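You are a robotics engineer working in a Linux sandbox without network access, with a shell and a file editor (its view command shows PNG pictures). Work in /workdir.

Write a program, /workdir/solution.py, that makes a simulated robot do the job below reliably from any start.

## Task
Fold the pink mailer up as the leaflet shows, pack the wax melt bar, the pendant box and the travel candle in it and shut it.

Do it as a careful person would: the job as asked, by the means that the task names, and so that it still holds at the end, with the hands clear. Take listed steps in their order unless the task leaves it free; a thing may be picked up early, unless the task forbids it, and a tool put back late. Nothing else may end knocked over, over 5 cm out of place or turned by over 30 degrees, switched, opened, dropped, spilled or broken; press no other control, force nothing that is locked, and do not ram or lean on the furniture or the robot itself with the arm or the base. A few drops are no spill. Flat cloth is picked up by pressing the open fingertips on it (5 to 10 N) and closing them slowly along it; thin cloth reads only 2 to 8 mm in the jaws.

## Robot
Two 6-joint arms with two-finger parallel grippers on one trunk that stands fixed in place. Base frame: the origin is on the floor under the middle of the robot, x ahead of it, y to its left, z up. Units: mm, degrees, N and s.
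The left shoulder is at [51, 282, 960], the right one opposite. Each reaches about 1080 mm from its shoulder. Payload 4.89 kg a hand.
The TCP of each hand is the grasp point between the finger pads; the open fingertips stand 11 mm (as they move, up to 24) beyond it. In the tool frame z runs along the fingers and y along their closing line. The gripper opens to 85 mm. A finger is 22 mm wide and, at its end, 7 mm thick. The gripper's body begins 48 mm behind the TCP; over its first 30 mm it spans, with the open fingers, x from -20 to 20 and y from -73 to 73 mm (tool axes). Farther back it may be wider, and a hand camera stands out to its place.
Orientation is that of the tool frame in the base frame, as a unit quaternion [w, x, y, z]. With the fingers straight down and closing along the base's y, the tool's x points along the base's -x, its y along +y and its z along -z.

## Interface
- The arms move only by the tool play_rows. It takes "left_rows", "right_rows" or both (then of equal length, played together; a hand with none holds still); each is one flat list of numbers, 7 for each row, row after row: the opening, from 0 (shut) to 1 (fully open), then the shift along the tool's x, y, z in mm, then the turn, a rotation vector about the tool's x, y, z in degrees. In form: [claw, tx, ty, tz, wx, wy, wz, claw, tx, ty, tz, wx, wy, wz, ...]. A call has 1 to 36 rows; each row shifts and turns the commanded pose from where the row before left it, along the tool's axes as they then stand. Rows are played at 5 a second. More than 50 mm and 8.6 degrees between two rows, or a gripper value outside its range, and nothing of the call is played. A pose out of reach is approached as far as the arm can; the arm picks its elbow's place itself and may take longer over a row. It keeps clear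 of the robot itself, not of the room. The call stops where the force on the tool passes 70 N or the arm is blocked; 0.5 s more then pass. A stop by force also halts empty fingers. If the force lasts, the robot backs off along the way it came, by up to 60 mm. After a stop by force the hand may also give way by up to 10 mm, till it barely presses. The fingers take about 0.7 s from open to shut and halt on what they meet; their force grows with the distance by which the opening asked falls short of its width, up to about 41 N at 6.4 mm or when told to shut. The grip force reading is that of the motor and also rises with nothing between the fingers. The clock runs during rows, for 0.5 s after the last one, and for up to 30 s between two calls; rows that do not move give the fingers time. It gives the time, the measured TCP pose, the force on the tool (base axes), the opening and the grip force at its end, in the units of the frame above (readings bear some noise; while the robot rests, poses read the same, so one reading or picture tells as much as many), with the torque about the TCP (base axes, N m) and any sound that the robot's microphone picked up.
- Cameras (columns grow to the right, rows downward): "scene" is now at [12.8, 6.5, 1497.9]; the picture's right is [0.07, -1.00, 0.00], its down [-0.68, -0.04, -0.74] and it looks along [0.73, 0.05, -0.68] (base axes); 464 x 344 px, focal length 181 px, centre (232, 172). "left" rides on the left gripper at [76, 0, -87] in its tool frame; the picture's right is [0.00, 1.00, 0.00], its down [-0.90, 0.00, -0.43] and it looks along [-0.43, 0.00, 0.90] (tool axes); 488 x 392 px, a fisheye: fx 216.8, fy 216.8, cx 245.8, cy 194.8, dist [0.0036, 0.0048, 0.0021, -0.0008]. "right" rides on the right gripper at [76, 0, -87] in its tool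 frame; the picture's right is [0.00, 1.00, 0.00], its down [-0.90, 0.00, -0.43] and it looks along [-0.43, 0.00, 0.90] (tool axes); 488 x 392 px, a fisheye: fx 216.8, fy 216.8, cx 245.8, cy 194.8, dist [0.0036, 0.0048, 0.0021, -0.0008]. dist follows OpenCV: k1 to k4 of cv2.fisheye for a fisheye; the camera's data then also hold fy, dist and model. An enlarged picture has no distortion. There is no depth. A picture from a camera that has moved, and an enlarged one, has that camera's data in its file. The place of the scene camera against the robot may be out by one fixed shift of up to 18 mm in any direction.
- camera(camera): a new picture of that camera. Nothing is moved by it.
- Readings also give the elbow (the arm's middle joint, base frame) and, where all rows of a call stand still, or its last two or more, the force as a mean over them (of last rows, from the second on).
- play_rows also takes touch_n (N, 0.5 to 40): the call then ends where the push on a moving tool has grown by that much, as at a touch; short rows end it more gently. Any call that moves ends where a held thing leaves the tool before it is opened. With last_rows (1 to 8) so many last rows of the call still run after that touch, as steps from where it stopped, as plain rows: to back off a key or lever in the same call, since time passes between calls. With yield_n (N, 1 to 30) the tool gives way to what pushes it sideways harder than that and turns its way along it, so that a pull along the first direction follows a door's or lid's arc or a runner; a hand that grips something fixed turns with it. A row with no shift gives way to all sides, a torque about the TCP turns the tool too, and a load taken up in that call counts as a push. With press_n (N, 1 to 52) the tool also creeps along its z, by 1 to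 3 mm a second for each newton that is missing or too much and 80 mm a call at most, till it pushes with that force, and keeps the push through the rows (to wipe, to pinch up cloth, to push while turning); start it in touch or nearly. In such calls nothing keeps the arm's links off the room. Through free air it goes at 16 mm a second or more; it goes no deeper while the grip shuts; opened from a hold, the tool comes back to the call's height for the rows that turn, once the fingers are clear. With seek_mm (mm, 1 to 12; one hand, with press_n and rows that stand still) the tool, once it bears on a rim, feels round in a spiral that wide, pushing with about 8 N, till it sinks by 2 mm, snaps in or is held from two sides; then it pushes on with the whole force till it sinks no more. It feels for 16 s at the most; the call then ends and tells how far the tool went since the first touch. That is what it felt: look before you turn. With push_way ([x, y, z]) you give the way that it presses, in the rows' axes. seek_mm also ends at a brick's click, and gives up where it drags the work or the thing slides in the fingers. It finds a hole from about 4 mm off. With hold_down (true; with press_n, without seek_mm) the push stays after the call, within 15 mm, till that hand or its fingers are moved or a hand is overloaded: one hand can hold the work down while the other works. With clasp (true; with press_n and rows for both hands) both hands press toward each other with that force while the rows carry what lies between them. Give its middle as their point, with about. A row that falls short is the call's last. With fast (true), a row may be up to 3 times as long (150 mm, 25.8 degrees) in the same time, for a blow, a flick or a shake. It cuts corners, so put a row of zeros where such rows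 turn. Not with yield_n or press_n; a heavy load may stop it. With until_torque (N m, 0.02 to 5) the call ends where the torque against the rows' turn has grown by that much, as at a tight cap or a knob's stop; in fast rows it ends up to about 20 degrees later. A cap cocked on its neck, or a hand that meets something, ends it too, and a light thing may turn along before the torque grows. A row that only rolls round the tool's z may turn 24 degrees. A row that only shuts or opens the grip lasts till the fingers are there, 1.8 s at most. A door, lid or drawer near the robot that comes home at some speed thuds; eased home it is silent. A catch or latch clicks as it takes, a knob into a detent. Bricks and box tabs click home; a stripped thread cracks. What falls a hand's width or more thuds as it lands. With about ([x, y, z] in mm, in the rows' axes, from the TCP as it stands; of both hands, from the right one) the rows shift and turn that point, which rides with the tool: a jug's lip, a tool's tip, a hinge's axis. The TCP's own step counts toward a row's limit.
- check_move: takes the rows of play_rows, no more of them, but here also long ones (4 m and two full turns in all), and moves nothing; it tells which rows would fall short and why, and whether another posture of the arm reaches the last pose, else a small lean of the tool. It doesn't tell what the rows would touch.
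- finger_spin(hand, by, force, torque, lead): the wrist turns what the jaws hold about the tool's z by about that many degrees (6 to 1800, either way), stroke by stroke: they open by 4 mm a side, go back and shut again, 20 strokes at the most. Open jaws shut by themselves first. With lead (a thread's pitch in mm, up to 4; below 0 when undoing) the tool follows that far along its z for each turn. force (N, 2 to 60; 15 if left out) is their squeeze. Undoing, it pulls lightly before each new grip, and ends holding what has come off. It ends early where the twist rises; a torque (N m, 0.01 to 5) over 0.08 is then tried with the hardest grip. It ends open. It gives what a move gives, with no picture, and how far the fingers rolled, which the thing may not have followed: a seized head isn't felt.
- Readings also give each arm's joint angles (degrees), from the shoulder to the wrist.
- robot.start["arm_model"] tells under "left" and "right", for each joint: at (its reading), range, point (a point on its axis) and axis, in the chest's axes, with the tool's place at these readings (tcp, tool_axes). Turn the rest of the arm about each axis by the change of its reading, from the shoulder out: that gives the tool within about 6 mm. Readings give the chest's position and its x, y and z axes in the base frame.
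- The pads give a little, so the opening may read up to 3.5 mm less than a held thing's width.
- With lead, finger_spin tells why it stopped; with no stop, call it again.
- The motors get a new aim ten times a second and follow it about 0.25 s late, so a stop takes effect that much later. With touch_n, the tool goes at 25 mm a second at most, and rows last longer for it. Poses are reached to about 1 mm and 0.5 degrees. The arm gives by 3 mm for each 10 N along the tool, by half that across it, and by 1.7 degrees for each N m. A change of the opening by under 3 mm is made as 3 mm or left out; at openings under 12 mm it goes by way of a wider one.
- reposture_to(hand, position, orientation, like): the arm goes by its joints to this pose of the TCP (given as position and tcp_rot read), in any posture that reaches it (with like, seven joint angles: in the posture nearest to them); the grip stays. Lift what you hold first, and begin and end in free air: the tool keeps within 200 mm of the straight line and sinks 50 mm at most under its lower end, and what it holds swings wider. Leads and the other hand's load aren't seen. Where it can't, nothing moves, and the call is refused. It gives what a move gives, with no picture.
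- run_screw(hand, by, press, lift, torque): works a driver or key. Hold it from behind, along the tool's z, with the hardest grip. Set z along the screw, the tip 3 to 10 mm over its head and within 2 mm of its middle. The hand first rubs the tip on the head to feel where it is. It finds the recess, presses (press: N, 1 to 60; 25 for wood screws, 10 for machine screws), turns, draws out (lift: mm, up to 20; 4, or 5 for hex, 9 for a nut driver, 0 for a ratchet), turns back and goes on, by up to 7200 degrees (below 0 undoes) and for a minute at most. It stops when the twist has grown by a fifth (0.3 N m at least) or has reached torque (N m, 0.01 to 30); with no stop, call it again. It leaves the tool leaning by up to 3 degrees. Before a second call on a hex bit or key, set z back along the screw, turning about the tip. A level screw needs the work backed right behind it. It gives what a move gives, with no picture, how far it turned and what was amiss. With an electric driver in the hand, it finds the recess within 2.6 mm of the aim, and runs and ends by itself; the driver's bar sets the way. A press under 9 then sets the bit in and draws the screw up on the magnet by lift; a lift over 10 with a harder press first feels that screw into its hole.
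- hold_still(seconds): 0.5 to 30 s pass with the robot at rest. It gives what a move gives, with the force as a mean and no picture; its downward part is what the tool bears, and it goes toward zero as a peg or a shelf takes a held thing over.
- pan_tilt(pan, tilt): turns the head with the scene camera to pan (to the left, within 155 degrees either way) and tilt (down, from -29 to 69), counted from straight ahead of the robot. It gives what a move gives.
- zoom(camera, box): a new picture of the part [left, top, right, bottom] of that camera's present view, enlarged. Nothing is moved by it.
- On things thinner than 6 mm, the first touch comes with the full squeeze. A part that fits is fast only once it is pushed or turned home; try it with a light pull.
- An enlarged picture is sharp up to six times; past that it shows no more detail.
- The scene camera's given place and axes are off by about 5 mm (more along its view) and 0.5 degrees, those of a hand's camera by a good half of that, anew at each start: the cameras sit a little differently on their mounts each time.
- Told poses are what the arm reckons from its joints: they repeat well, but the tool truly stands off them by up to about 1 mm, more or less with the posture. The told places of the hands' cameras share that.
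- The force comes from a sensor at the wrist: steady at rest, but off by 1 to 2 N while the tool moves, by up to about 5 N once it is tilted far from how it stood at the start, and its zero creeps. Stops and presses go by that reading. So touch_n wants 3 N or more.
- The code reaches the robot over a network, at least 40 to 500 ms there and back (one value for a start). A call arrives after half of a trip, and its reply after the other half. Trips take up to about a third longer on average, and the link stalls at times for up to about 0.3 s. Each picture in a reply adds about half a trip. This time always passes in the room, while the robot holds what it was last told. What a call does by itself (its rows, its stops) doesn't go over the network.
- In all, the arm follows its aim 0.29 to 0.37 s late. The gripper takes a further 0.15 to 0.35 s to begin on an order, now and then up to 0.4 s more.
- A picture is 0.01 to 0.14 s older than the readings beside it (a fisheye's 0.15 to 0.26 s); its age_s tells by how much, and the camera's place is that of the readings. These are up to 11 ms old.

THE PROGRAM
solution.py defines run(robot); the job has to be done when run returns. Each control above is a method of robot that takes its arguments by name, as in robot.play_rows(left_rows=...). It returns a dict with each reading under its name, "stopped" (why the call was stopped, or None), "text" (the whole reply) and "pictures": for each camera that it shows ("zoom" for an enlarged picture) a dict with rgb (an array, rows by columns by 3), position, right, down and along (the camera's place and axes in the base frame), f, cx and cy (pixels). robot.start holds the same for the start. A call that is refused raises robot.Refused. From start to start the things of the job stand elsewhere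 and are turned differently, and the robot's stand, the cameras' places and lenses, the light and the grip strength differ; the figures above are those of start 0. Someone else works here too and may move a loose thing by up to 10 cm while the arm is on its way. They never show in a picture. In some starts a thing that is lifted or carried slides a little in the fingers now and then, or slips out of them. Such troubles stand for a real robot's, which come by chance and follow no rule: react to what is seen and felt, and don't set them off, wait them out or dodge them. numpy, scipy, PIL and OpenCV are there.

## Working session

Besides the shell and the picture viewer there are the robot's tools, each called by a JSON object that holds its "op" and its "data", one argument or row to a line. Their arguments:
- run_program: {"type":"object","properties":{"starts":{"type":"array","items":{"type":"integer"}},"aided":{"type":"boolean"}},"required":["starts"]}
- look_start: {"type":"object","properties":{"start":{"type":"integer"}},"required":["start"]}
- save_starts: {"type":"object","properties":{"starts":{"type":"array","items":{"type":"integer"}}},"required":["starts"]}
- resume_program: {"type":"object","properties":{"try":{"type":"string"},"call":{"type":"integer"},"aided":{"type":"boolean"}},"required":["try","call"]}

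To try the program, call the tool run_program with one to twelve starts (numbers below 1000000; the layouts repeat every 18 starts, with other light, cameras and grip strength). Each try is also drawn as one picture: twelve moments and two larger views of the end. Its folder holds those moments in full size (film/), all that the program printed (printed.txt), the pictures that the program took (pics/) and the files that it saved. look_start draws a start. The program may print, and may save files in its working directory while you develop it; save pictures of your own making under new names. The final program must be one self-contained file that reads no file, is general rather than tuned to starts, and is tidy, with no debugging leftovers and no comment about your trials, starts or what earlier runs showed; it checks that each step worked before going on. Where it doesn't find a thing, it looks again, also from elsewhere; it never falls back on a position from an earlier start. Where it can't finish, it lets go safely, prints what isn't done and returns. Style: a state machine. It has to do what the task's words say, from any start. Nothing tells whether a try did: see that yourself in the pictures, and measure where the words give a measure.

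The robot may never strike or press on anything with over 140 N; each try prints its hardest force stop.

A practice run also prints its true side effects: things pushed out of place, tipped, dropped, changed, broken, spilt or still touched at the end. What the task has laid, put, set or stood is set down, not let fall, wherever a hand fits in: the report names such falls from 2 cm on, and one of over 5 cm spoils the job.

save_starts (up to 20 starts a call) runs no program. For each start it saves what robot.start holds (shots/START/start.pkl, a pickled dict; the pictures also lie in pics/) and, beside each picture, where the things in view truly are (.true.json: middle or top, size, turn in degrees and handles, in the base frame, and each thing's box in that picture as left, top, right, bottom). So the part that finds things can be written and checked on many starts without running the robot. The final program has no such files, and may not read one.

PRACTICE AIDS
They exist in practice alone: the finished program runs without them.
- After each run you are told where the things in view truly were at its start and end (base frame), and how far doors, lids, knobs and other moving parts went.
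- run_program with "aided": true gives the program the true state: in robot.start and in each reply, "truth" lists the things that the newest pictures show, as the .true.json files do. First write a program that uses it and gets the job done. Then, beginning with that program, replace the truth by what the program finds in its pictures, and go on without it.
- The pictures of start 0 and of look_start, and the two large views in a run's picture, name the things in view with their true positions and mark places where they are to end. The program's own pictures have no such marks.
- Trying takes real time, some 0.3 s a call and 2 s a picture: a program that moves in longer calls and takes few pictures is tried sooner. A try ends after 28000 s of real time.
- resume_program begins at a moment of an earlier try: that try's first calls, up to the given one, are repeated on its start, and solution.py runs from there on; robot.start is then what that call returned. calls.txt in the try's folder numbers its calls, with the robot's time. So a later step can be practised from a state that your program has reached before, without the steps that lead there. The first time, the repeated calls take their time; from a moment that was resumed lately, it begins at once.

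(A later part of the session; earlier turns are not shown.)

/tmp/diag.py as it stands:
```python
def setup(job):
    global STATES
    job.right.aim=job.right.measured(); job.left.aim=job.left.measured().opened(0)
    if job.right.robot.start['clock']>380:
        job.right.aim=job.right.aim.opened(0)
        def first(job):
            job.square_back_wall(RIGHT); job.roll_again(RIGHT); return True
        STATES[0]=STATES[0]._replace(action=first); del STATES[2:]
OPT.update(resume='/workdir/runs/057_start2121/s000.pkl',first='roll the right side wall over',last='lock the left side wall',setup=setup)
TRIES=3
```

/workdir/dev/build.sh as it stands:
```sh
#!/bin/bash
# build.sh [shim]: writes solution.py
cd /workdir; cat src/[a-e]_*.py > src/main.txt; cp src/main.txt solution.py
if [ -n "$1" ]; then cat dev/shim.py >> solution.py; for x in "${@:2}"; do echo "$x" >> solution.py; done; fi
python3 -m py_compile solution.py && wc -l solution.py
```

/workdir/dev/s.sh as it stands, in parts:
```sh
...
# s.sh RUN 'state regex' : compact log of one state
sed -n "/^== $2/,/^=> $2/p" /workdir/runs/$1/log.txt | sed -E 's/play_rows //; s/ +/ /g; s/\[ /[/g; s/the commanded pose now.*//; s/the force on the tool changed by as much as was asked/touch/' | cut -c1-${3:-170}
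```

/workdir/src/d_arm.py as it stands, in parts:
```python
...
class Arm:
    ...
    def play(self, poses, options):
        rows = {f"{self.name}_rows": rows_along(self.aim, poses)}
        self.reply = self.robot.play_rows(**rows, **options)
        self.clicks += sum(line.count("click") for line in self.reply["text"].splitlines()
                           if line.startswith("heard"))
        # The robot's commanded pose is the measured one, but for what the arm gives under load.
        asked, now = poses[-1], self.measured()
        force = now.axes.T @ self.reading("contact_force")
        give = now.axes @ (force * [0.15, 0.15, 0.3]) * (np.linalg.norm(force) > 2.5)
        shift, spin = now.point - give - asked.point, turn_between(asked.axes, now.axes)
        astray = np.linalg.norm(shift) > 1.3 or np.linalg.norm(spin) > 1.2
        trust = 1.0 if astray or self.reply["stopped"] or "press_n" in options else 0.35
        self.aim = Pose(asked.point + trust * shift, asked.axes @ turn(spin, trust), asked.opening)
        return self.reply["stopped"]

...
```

{"op": "resume_program", "data": {
  "try": "055_start2121",
  "call": 108,
  "aided": true
}}

```text
start 2121: the program ran to its end; ended at 474 s after 43 calls; force stops 0; side effects: order mailer front is still touched; picture: runs/059_start2121/film.png
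truly, at the start (base frame, mm): pink mailer middle [773.0, 167.0, 741.0], turned -83.0 degrees; wax melt bar middle [973.0, -240.0, 752.0], turned -87.0 degrees; pink mailer inside top [777.0, 168.0, 743.0], turned -83.0 degrees; pendant box middle [888.0, -240.0, 752.0], turned -94.0 degrees; travel candle middle [803.0, -239.0, 752.0], turned -84.0 degrees; pink mailer left front ear middle [674.0, 271.0, 741.0], turned to -0.0 degrees (shut 90.0, open 0.0); pink mailer front wall middle [686.0, 157.0, 741.0], turned to 0.0 degrees (shut 90.0, open 0.0); pink mailer left outer wall middle [758.0, 294.0, 741.0], turned to -0.0 degrees (shut 90.0, open 0.0); pink mailer left wall top middle [754.0, 331.0, 741.0], turned to 0.0 degrees (shut 90.0, open 0.0); pink mailer left inner wall middle [750.0, 368.0, 741.0], turned to 0.0 degrees (shut 90.0, open 0.0); pink mailer right front ear middle [700.0, 44.0, 741.0], turned to -0.0 degrees (shut 90.0, open 0.0); pink mailer left back ear middle [846.0, 291.0, 741.0], turned to 0.0 degrees (shut 90.0, open 0.0); pink mailer back wall middle [861.0, 178.0, 741.0], turned to -0.0 degrees (shut 90.0, open 0.0); pink mailer right outer wall middle [788.0, 41.0, 741.0], turned to -0.0 degrees (shut 90.0, open 0.0); pink mailer right wall top middle [792.0, 4.0, 741.0], turned to 0.0 degrees (shut 90.0, open 0.0); pink mailer right back ear middle [872.0, 64.0, 741.0], turned to 0.0 degrees (shut 90.0, open 0.0)
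truly, at the end (base frame, mm): pink mailer middle [622.0, 189.0, 742.0], turned -90.0 degrees; wax melt bar middle [973.0, -240.0, 752.0], turned -87.0 degrees; pink mailer inside top [626.0, 189.0, 744.0], turned -90.0 degrees; pink mailer front wall middle [568.0, 188.0, 776.0], turned to 89.6 degrees (shut 90.0, open 0.0); pink mailer right wall top middle [623.0, 99.0, 811.0], turned to 87.3 degrees (shut 90.0, open 0.0); pink mailer right inner wall middle [623.0, 102.0, 777.0], turned to 92.1 degrees (shut 90.0, open 0.0); pink mailer right outer wall middle [623.0, 95.0, 777.0], turned to 89.6 degrees (shut 90.0, open 0.0); pink mailer right back ear middle [653.0, 99.0, 775.0], turned to 89.5 degrees (shut 90.0, open 0.0); pink mailer back wall middle [677.0, 189.0, 776.0], turned to 89.3 degrees (shut 90.0, open 0.0); pink mailer tuck flap middle [709.0, 189.0, 941.0], turned to 0.0 degrees (shut 90.0, open 0.0); pink mailer right lid wing middle [690.0, 82.0, 861.0], turned to 0.0 degrees (shut 90.0, open 0.0); pink mailer lid middle [690.0, 189.0, 861.0], turned to -12.2 degrees (shut 90.0, open 0.0); pink mailer left lid wing middle [689.0, 296.0, 860.0], turned to 0.0 degrees (shut 90.0, open 0.0); pink mailer left inner wall middle [622.0, 275.0, 777.0], turned to 91.3 degrees (shut 90.0, open 0.0); pink mailer left wall top middle [622.0, 279.0, 810.0], turned to 88.1 degrees (shut 90.0, open 0.0)
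truly, parts that move: pink mailer left front ear turns from 90 (shut) to 0 (open) degrees: -0 at the start, -0 to 155.1 on the way, 89.5 at the end; pink mailer front wall turns from 90 (shut) to 0 (open) degrees: 0 at the start, -3 to 89.7 on the way, 89.6 at the end; pink mailer left outer wall turns from 90 (shut) to 0 (open) degrees: -0 at the start, -0 to 90.4 on the way, 89.6 at the end; pink mailer left wall top turns from 90 (shut) to 0 (open) degrees: 0 at the start, 0 to 99.4 on the way, 88.1 at the end; pink mailer left inner wall turns from 90 (shut) to 0 (open) degrees: 0 at the start, 0 to 110.5 on the way, 91.3 at the end; pink mailer right front ear turns from 90 (shut) to 0 (open) degrees: -0 at the start, -0 to 153.7 on the way, 89.5 at the end; pink mailer left back ear turns from 90 (shut) to 0 (open) degrees: 0 at the start, -72.4 to 157.9 on the way, 89.5 at the end; pink mailer back wall turns from 90 (shut) to 0 (open) degrees: -0 at the start, -0.3 to 159.4 on the way, 89.3 at the end
The mailer is folded, packed and shut.
```

```bash
cd /workdir && f() { sed -E 's/play_rows //; s/ +/ /g; s/\[ /[/g; s/the commanded pose now.*//; s/the force on the tool changed by as much as was asked/touch/; s/LFE=[0-9?]* //; s/LBE=[0-9?]* //; s/lid=[-0-9?]*//' $1 | cut -c1-170; }; f runs/058_start2121/log.txt; echo; f runs/059_start2121/log.txt
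```

```text
== roll the right side wall over (after call 0)
 1 351s r 22r tips[92.7 -145.8 42.3] F[-0.2 0.5 2.1] gap 0.0 grip 31 | RFE=92? RBE=92 F=89 B=80 
 2 353s r 5r tips[81.6 -76.6 42.5] F[0. 0.6 2. ] gap 0.0 grip 30 | RFE=92 RBE=92 F=89 B=80 
 3 357s r 13r tips[65.2 -76.3 48.9] F[0.1 0.4 2.2] gap 0.0 grip 30 touch_n=5 | RFE=92 RBE=92 F=89 B=89 
 4 359s r 4r tips[81.2 -75.9 42.7] F[-0.8 1.2 1.6] gap 0.0 grip 30 | RFE=92 RBE=92 F=89 B=89 
 5 362s r 12r tips[-9.4 -201.1 199.2] F[0.7 0.6 0.8] gap 0.0 grip 31 | RFE=92 RBE=92? F=89 B=89 
 6 365s r 11r tips[-62.3 -263.6 -33.3] F[2.5 1.1 0.4] gap 0.0 grip 30 | RFE=92 RBE=92? F=89 B=89 
 7 368s r 5r tips[-35.6 -213.6 -31.2] F[2.2 -0.1 0.9] gap 0.0 grip 31 | RFE=92? RBE=92? F=89 B=89 
 8 376s r 36r tips[-3.5 -59.3 109.5] F[0.6 -1.2 1.9] gap 0.0 grip 31 | RFE=92 RBE=92 F=89 B=89? RO=90 RT=32 RI=13 
 9 380s r 13r tips[-3.4 -84.8 100. ] F[0.9 0.3 1.5] gap 51.3 grip 0 | RFE=92 RBE=92 F=89 B=89? RO=90 RT=35 RI=11 
 10 388s r 35r tips[-3.8 -75. 38.6] F[-0.3 0.9 2.7] gap 51.3 grip 0 | RFE=91 RBE=92 F=89 B=88 RO=90 RT=100 RI=28 
 11 388s camera | RFE=91 RBE=92 F=89 B=88 RO=90 RT=100 RI=28 
=> roll the right side wall over: True 388s real 143 RFE=91 RBE=92 F=89 B=88 RO=90 RT=100 RI=28  box [623. 189.] 0 z742 t1 err [0.7 -0.1 1.4] 0.0
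== lock the right side wall (after call 11)
 12 391s r 7r tips[-3.7 -81.9 21.8] F[0.2 2.5 0.4] gap 28.8 grip 1 | RFE=90 RBE=91 F=89 B=88 RO=90 RT=99 RI=59 
 13 393s r 7r tips[-3.8 -89.6 22.7] F[0.3 -1.2 1.9] gap 9.2 grip 38 | RFE=90 RBE=90 F=90 B=87 RO=90 RT=71 RI=110 
 14 395s r 2r tips[-3.9 -89.8 22.8] F[0.3 -1. 0.8] gap 9.2 grip 38 | RFE=90 RBE=90 F=90 B=87 RO=90 RT=71 RI=110 
 15 397s r 1r tips[-3.9 -89.7 23.4] F[0.4 0.3 -0.2] gap 25.3 grip 0 | RFE=90 RBE=90 F=89 B=87 RO=90 RT=78 RI=101 
 16 399s r 5r tips[-0.4 -89.6 91.6] F[0.2 -0.3 0.3] gap 25.3 grip 0 | RFE=90 RBE=90 F=89 B=87? RO=90 RT=80 RI=100 
 17 400s r 4r tips[0.5 -89.5 75.7] F[0.9 0.4 0.2] gap 0.0 grip 29 | RFE=90 RBE=90 F=89 B=87? RO=90 RT=80 RI=99  heard: click, click
 18 403s r 6r tips[1.4 -88.5 69.9] F[-7.7 0.4 20.4] gap 0.0 grip 28 press_n=22 | RFE=90 RBE=90 F=90 B=87? RO=90 RT=88 RI=92 
 19 404s r 3r tips[1.4 -89.9 100.3] F[0.2 0.6 -0.6] gap 0.0 grip 29 | RFE=90 RBE=90 F=89 B=87? RO=90 RT=88 RI=92 
 SHORT [0. -1.4 -4.6]
 20 408s r 14r tips[10. -105.2 230.3] F[-0.4 0.5 0.3] gap 0.0 grip 29 | RFE=90 RBE=90? F=89 B=88 RO=90? RT=88? RI=92? 
 21 408s camera | RFE=90 RBE=90? F=89 B=88 RO=90? RT=88? RI=92? 
 align [621.4 187.8 741.4] 0.4 moved [-2.3 -1.1 0. ] share 0.72
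=> lock the right side wall: True 408s real 217 RFE=90 RBE=90? F=89 B=88 RO=90? RT=88? RI=92?  box [622. 188.] 0 z742 t1 err [-0.6 0.8 1.4] 0.4
== pass the front wall to the right hand (after call 21)
 22 415s r 24r tips[-53.7 -94.5 137.9] F[0.6 0. 1.3] gap 26.0 grip 0 | RFE=90 RBE=90? F=89 B=88 RO=90 RT=87 RI=92 
 23 418s r 8r tips[-53.5 -48.3 38.1] F[0.2 0.4 1.4] gap 26.0 grip 0 | RFE=90 RBE=90 F=89 B=88 RO=90 RT=87 RI=92 
 24 419s r 1r tips[-53.7 -48.1 37.7] F[-0.5 0.1 1.1] gap 2.8 grip 33 | RFE=90 RBE=90 F=89 B=88 RO=90 RT=87 RI=92 
 25 421s l 1r tips[-52.4 48.7 37.5] F[-0.4 1.4 -0.9] gap 26.0 grip 0 | RFE=90 RBE=90 F=89 B=88 RO=90 RT=87 RI=92 
 26 424s l 8r tips[-52.8 95.1 136.4] F[0.2 1.7 -0.9] gap 26.0 grip 0 | RFE=90 RBE=90 F=89 B=88 RO=90 RT=87 RI=92 
 27 427s l 12r tips[-9.9 200.1 199.6] F[-0.1 1.3 -0.7] gap 0.0 grip 30 | RFE=90 RBE=90 F=89 B=88 RO=90 RT=87 RI=92 
=> pass the front wall to the right hand: True 427s real 278 RFE=90 RBE=90 F=89 B=88 RO=90 RT=87 RI=92  box [622. 188.] 0 z742 t1 err [-0.6 0.8 1.4] 0.4
== roll the left side wall over (after call 27)
 28 430s l 11r tips[-61.5 263.3 -32.6] F[-1.7 3.2 -1.2] gap 0.0 grip 30 | RFE=90 RBE=90 F=89 B=88 RO=90 RT=87 RI=92 
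 29 433s l 5r tips[-37. 214.9 -33. ] F[-1.8 3.7 -1.1] gap 0.0 grip 31 | RFE=90 RBE=90 F=89 B=88 RO=90 RT=87 RI=92 
 30 441s l 36r tips[-3.6 60.6 109.5] F[-1.1 2.5 1.1] gap 0.0 grip 31 | RFE=90 RBE=90 F=89 B=88? LO=90 RO=90 LT=32 RT=87 LI=13 RI=92 
 31 444s l 13r tips[-4.1 86.3 99.2] F[-0.7 0.9 1.3] gap 50.8 grip 0 | RFE=90 RBE=90? F=89 B=88? LO=90 RO=90 LT=35 RT=87 LI=11 RI=92 
 32 453s l 35r tips[-3.6 76.1 37.1] F[-0.3 -0.2 2.2] gap 50.8 grip 0 | RFE=90 RBE=90 F=89 B=88? LO=90 RO=90 LT=99 RT=87 LI=32 RI=92 
 33 453s camera | RFE=90 RBE=90 F=89 B=88? LO=90 RO=90 LT=99 RT=87 LI=32 RI=92 
=> roll the left side wall over: True 453s real 372 RFE=90 RBE=90 F=89 B=88? LO=90 RO=90 LT=99 RT=87 LI=32 RI=92  box [623. 189.] 0 z742 t1 err [-1.6 -0.2 1.4] 0.4
== lock the left side wall (after call 33)
 34 456s l 7r tips[-3.6 82.3 21.4] F[-0.1 -2.1 1.4] gap 28.3 grip 1 | RFE=90 RBE=90 F=89 B=88? LO=90 RO=90 LT=99 RT=87 LI=60 RI=92 
 35 458s l 7r tips[-3.8 89.9 23. ] F[0.4 -1.3 2.1] gap 9.2 grip 38 | RFE=90 RBE=90 F=90 B=88? LO=90 RO=90 LT=70 RT=87 LI=110 RI=92 
 36 460s l 2r tips[-3.8 89.9 23. ] F[-0.1 -1. 2.2] gap 9.2 grip 38 | RFE=90 RBE=90 F=90 B=88? LO=90 RO=90 LT=70 RT=87 LI=110 RI=92 
 37 461s l 1r tips[-4.1 90.5 23.2] F[-0.2 0. -0.3] gap 26.0 grip 0 | RFE=90 RBE=90 F=90 B=88? LO=90 RO=90 LT=77 RT=87 LI=102 RI=92 
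 38 463s l 5r tips[-0. 89.9 92.3] F[-0.5 -0.1 -1. ] gap 26.0 grip 0 | RFE=90 RBE=90? F=90 B=88? LO=90 RO=90 LT=78 RT=87 LI=102 RI=92 
 39 465s l 4r tips[0. 89.6 75.8] F[-0.4 0.3 0.1] gap 0.0 grip 30 | RFE=90 RBE=90? F=90 B=88? LO=90 RO=90 LT=78 RT=87 LI=101 RI=92 
 40 468s l 6r tips[1.7 89.4 71.3] F[-8. -1.5 20.2] gap 0.0 grip 28 press_n=22 | RFE=90 RBE=90? F=90 B=88? LO=90 RO=90 LT=89 RT=87 LI=91 RI=92  heard: click, click
 41 469s l 3r tips[0.9 89.4 103. ] F[-0.4 0. -0.8] gap 0.0 grip 30 | RFE=90 RBE=90 F=90 B=88? LO=90 RO=90 LT=88 RT=87 LI=91 RI=92 
 42 473s l 14r tips[9.1 105.3 230.5] F[0.1 0.6 -0.2] gap 0.0 grip 30 | RFE=90 RBE=90 F=90 B=89 LO=90? RO=90 LT=88? RT=87 LI=91? RI=92 
 43 473s camera | RFE=90 RBE=90 F=90 B=89 LO=90? RO=90 LT=88? RT=87 LI=91? RI=92 
 align [621.1 189.8 741.4] -0.2 moved [-0.2 1.3 0. ] share 0.68
=> lock the left side wall: True 473s real 438 RFE=90 RBE=90 F=90 B=89 LO=90? RO=90 LT=88? RT=87 LI=91? RI=92  box [622. 189.] 0 z742 t0 err [-0.9 -0.6 1.4] -0.2
RFE=90 RBE=90 F=90 B=89 LO=90? RO=90 LT=88? RT=87 LI=91? RI=92  melt[351. -429. 12.]-87t0 box[266. -429. 12.]86t0 candle[181. -428. 12.]-84t0
```

```bash
cd /workdir; sed -i 's/def first(job):/def first(job,side):/' /tmp/diag.py && dev/build.sh shim "$(cat /tmp/diag.py)"; cat > dev/f.sh <<'EOF'
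#!/bin/bash
sed -E 's/play_rows //; s/ +/ /g; s/\[ /[/g; s/the commanded pose now.*//; s/the force on the tool changed by as much as was asked/touch/; s/LFE=[0-9?]* //; s/LBE=[0-9?]* //; s/lid=[-0-9?]*//' /workdir/runs/$1/log.txt | cut -c1-${2:-150}
EOF
chmod +x dev/f.sh
```

```text
1534 solution.py
```

{"op": "resume_program", "data": {
  "try": "057_start2121",
  "call": 125,
  "aided": true
}}

```text
start 2121: the program ran to its end; ended at 592 s after 68 calls; force stops 0; side effects: order mailer right side is still touched; order mailer right inner is still touched; picture: runs/060_start2121/film.png
truly, at the start (base frame, mm): pink mailer middle [773.0, 167.0, 741.0], turned -83.0 degrees; wax melt bar middle [973.0, -240.0, 752.0], turned -87.0 degrees; pink mailer inside top [777.0, 168.0, 743.0], turned -83.0 degrees; pendant box middle [888.0, -240.0, 752.0], turned -94.0 degrees; travel candle middle [803.0, -239.0, 752.0], turned -84.0 degrees; pink mailer left front ear middle [674.0, 271.0, 741.0], turned to -0.0 degrees (shut 90.0, open 0.0); pink mailer front wall middle [686.0, 157.0, 741.0], turned to 0.0 degrees (shut 90.0, open 0.0); pink mailer left outer wall middle [758.0, 294.0, 741.0], turned to -0.0 degrees (shut 90.0, open 0.0); pink mailer left wall top middle [754.0, 331.0, 741.0], turned to 0.0 degrees (shut 90.0, open 0.0); pink mailer left inner wall middle [750.0, 368.0, 741.0], turned to 0.0 degrees (shut 90.0, open 0.0); pink mailer right front ear middle [700.0, 44.0, 741.0], turned to -0.0 degrees (shut 90.0, open 0.0); pink mailer left back ear middle [846.0, 291.0, 741.0], turned to 0.0 degrees (shut 90.0, open 0.0); pink mailer back wall middle [861.0, 178.0, 741.0], turned to -0.0 degrees (shut 90.0,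 open 0.0); pink mailer right outer wall middle [788.0, 41.0, 741.0], turned to -0.0 degrees (shut 90.0, open 0.0); pink mailer right wall top middle [792.0, 4.0, 741.0], turned to 0.0 degrees (shut 90.0, open 0.0); pink mailer right back ear middle [872.0, 64.0, 741.0], turned to 0.0 degrees (shut 90.0, open 0.0)
truly, at the end (base frame, mm): pink mailer middle [613.0, 174.0, 789.0], turned -92.0 degrees; pink mailer inside top [617.0, 175.0, 790.0], turned -92.0 degrees; pendant box middle [888.0, -240.0, 752.0], turned -94.0 degrees; travel candle middle [803.0, -239.0, 752.0], turned -84.0 degrees; pink mailer right inner wall middle [610.0, 109.0, 877.0], turned to 64.2 degrees (shut 90.0, open 0.0); pink mailer right wall top middle [609.0, 74.0, 881.0], turned to 45.9 degrees (shut 90.0, open 0.0); pink mailer right outer wall middle [609.0, 78.0, 844.0], turned to 66.4 degrees (shut 90.0, open 0.0); pink mailer right front ear middle [558.0, 93.0, 850.0], turned to 75.2 degrees (shut 90.0, open 0.0); pink mailer right back ear middle [641.0, 93.0, 843.0], turned to 89.0 degrees (shut 90.0, open 0.0); pink mailer left front ear middle [566.0, 273.0, 807.0], turned to 91.5 degrees (shut 90.0, open 0.0); pink mailer right lid wing middle [680.0, 96.0, 929.0], turned to 0.0 degrees (shut 90.0, open 0.0); pink mailer left back ear middle [648.0, 267.0, 800.0], turned to 93.4 degrees (shut 90.0, open 0.0); pink mailer back wall middle [669.0, 180.0, 822.0], turned to 87.7 degrees (shut 90.0, open 0.0); pink mailer left lid wing middle [688.0, 304.0, 878.0], turned to 0.0 degrees (shut 90.0, open 0.0); pink mailer front wall middle [542.0, 184.0, 817.0], turned to 58.2 degrees (shut 90.0, open 0.0); pink mailer lid middle [684.0, 200.0, 904.0], turned to -12.4 degrees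 (shut 90.0, open 0.0)
truly, parts that move: pink mailer left front ear turns from 90 (shut) to 0 (open) degrees: -0 at the start, -0 to 91.6 on the way, 91.5 at the end; pink mailer front wall turns from 90 (shut) to 0 (open) degrees: 0 at the start, 0 to 89.4 on the way, 58.2 at the end; pink mailer left outer wall turns from 90 (shut) to 0 (open) degrees: -0 at the start, -0 to 0.6 on the way, 0.1 at the end; pink mailer left wall top turns from 90 (shut) to 0 (open) degrees: 0 at the start, 0 to 0.3 on the way, 0.3 at the end; pink mailer left inner wall turns from 90 (shut) to 0 (open) degrees: 0 at the start, 0 to 0.2 on the way, 0.2 at the end; pink mailer right front ear turns from 90 (shut) to 0 (open) degrees: -0 at the start, -0 to 90.2 on the way, 75.2 at the end; pink mailer left back ear turns from 90 (shut) to 0 (open) degrees: 0 at the start, 0 to 93.5 on the way, 93.4 at the end; pink mailer back wall turns from 90 (shut) to 0 (open) degrees: -0 at the start, -0 to 88.8 on the way, 87.7 at the end
Did not manage to lock the right side wall (try 1).
Did not manage to lock the right side wall (try 2).
Did not manage to lock the right side wall (try 3).
Not done: lock the right side wall.
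```

{"op": "resume_program", "data": {
  "try": "056_start2121",
  "call": 125,
  "aided": true
}}

```text
start 2121: the program ran to its end; ended at 588 s after 68 calls; force stops 0; side effects: none; picture: runs/061_start2121/film.png
truly, at the start (base frame, mm): pink mailer middle [773.0, 167.0, 741.0], turned -83.0 degrees; wax melt bar middle [973.0, -240.0, 752.0], turned -87.0 degrees; pink mailer inside top [777.0, 168.0, 743.0], turned -83.0 degrees; pendant box middle [888.0, -240.0, 752.0], turned -94.0 degrees; travel candle middle [803.0, -239.0, 752.0], turned -84.0 degrees; pink mailer left front ear middle [674.0, 271.0, 741.0], turned to -0.0 degrees (shut 90.0, open 0.0); pink mailer front wall middle [686.0, 157.0, 741.0], turned to 0.0 degrees (shut 90.0, open 0.0); pink mailer left outer wall middle [758.0, 294.0, 741.0], turned to -0.0 degrees (shut 90.0, open 0.0); pink mailer left wall top middle [754.0, 331.0, 741.0], turned to 0.0 degrees (shut 90.0, open 0.0); pink mailer left inner wall middle [750.0, 368.0, 741.0], turned to 0.0 degrees (shut 90.0, open 0.0); pink mailer right front ear middle [700.0, 44.0, 741.0], turned to -0.0 degrees (shut 90.0, open 0.0); pink mailer left back ear middle [846.0, 291.0, 741.0], turned to 0.0 degrees (shut 90.0, open 0.0); pink mailer back wall middle [861.0, 178.0, 741.0], turned to -0.0 degrees (shut 90.0, open 0.0); pink mailer right outer wall middle [788.0, 41.0, 741.0], turned to -0.0 degrees (shut 90.0, open 0.0); pink mailer right wall top middle [792.0, 4.0, 741.0], turned to 0.0 degrees (shut 90.0, open 0.0); pink mailer right back ear middle [872.0, 64.0, 741.0], turned to 0.0 degrees (shut 90.0, open 0.0)
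truly, at the end (base frame, mm): pink mailer middle [625.0, 192.0, 741.0], turned -93.0 degrees; pink mailer inside top [629.0, 192.0, 743.0], turned -93.0 degrees; pendant box middle [888.0, -240.0, 752.0], turned -94.0 degrees; travel candle middle [803.0, -239.0, 752.0], turned -84.0 degrees; pink mailer right inner wall middle [620.0, 89.0, 813.0], turned to 61.3 degrees (shut 90.0, open 0.0); pink mailer right lid wing middle [688.0, 82.0, 860.0], turned to 0.0 degrees (shut 90.0, open 0.0); pink mailer left front ear middle [573.0, 283.0, 782.0], turned to 91.5 degrees (shut 90.0, open 0.0); pink mailer right front ear middle [565.0, 100.0, 782.0], turned to 80.7 degrees (shut 90.0, open 0.0); pink mailer right outer wall middle [619.0, 77.0, 768.0], turned to 51.6 degrees (shut 90.0, open 0.0); pink mailer lid middle [693.0, 189.0, 860.0], turned to -12.4 degrees (shut 90.0, open 0.0); pink mailer left lid wing middle [698.0, 296.0, 860.0], turned to 0.0 degrees (shut 90.0, open 0.0); pink mailer left back ear middle [659.0, 279.0, 775.0], turned to 93.4 degrees (shut 90.0, open 0.0); pink mailer front wall middle [550.0, 195.0, 768.0], turned to 51.9 degrees (shut 90.0, open 0.0); pink mailer tuck flap middle [713.0, 188.0, 941.0], turned to 0.0 degrees (shut 90.0, open 0.0); pink mailer left outer wall middle [630.0, 319.0, 742.0], turned to 0.5 degrees (shut 90.0, open 0.0); pink mailer back wall middle [679.0, 189.0, 776.0], turned to 88.3 degrees (shut 90.0, open 0.0)
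truly, parts that move: pink mailer left front ear turns from 90 (shut) to 0 (open) degrees: -0 at the start, -0 to 91.6 on the way, 91.5 at the end; pink mailer front wall turns from 90 (shut) to 0 (open) degrees: 0 at the start, 0 to 89.6 on the way, 51.9 at the end; pink mailer left outer wall turns from 90 (shut) to 0 (open) degrees: -0 at the start, -0 to 0.5 on the way, 0.5 at the end; pink mailer left wall top turns from 90 (shut) to 0 (open) degrees: 0 at the start, 0 to 0.3 on the way, 0.3 at the end; pink mailer left inner wall turns from 90 (shut) to 0 (open) degrees: 0 at the start, 0 to 0.2 on the way, 0.2 at the end; pink mailer right front ear turns from 90 (shut) to 0 (open) degrees: -0 at the start, -0 to 91.4 on the way, 80.7 at the end; pink mailer left back ear turns from 90 (shut) to 0 (open) degrees: 0 at the start, 0 to 93.6 on the way, 93.4 at the end; pink mailer back wall turns from 90 (shut) to 0 (open) degrees: -0 at the start, -0 to 89 on the way, 88.3 at the end
Did not manage to lock the right side wall (try 1).
Did not manage to lock the right side wall (try 2).
Did not manage to lock the right side wall (try 3).
Not done: lock the right side wall.
```

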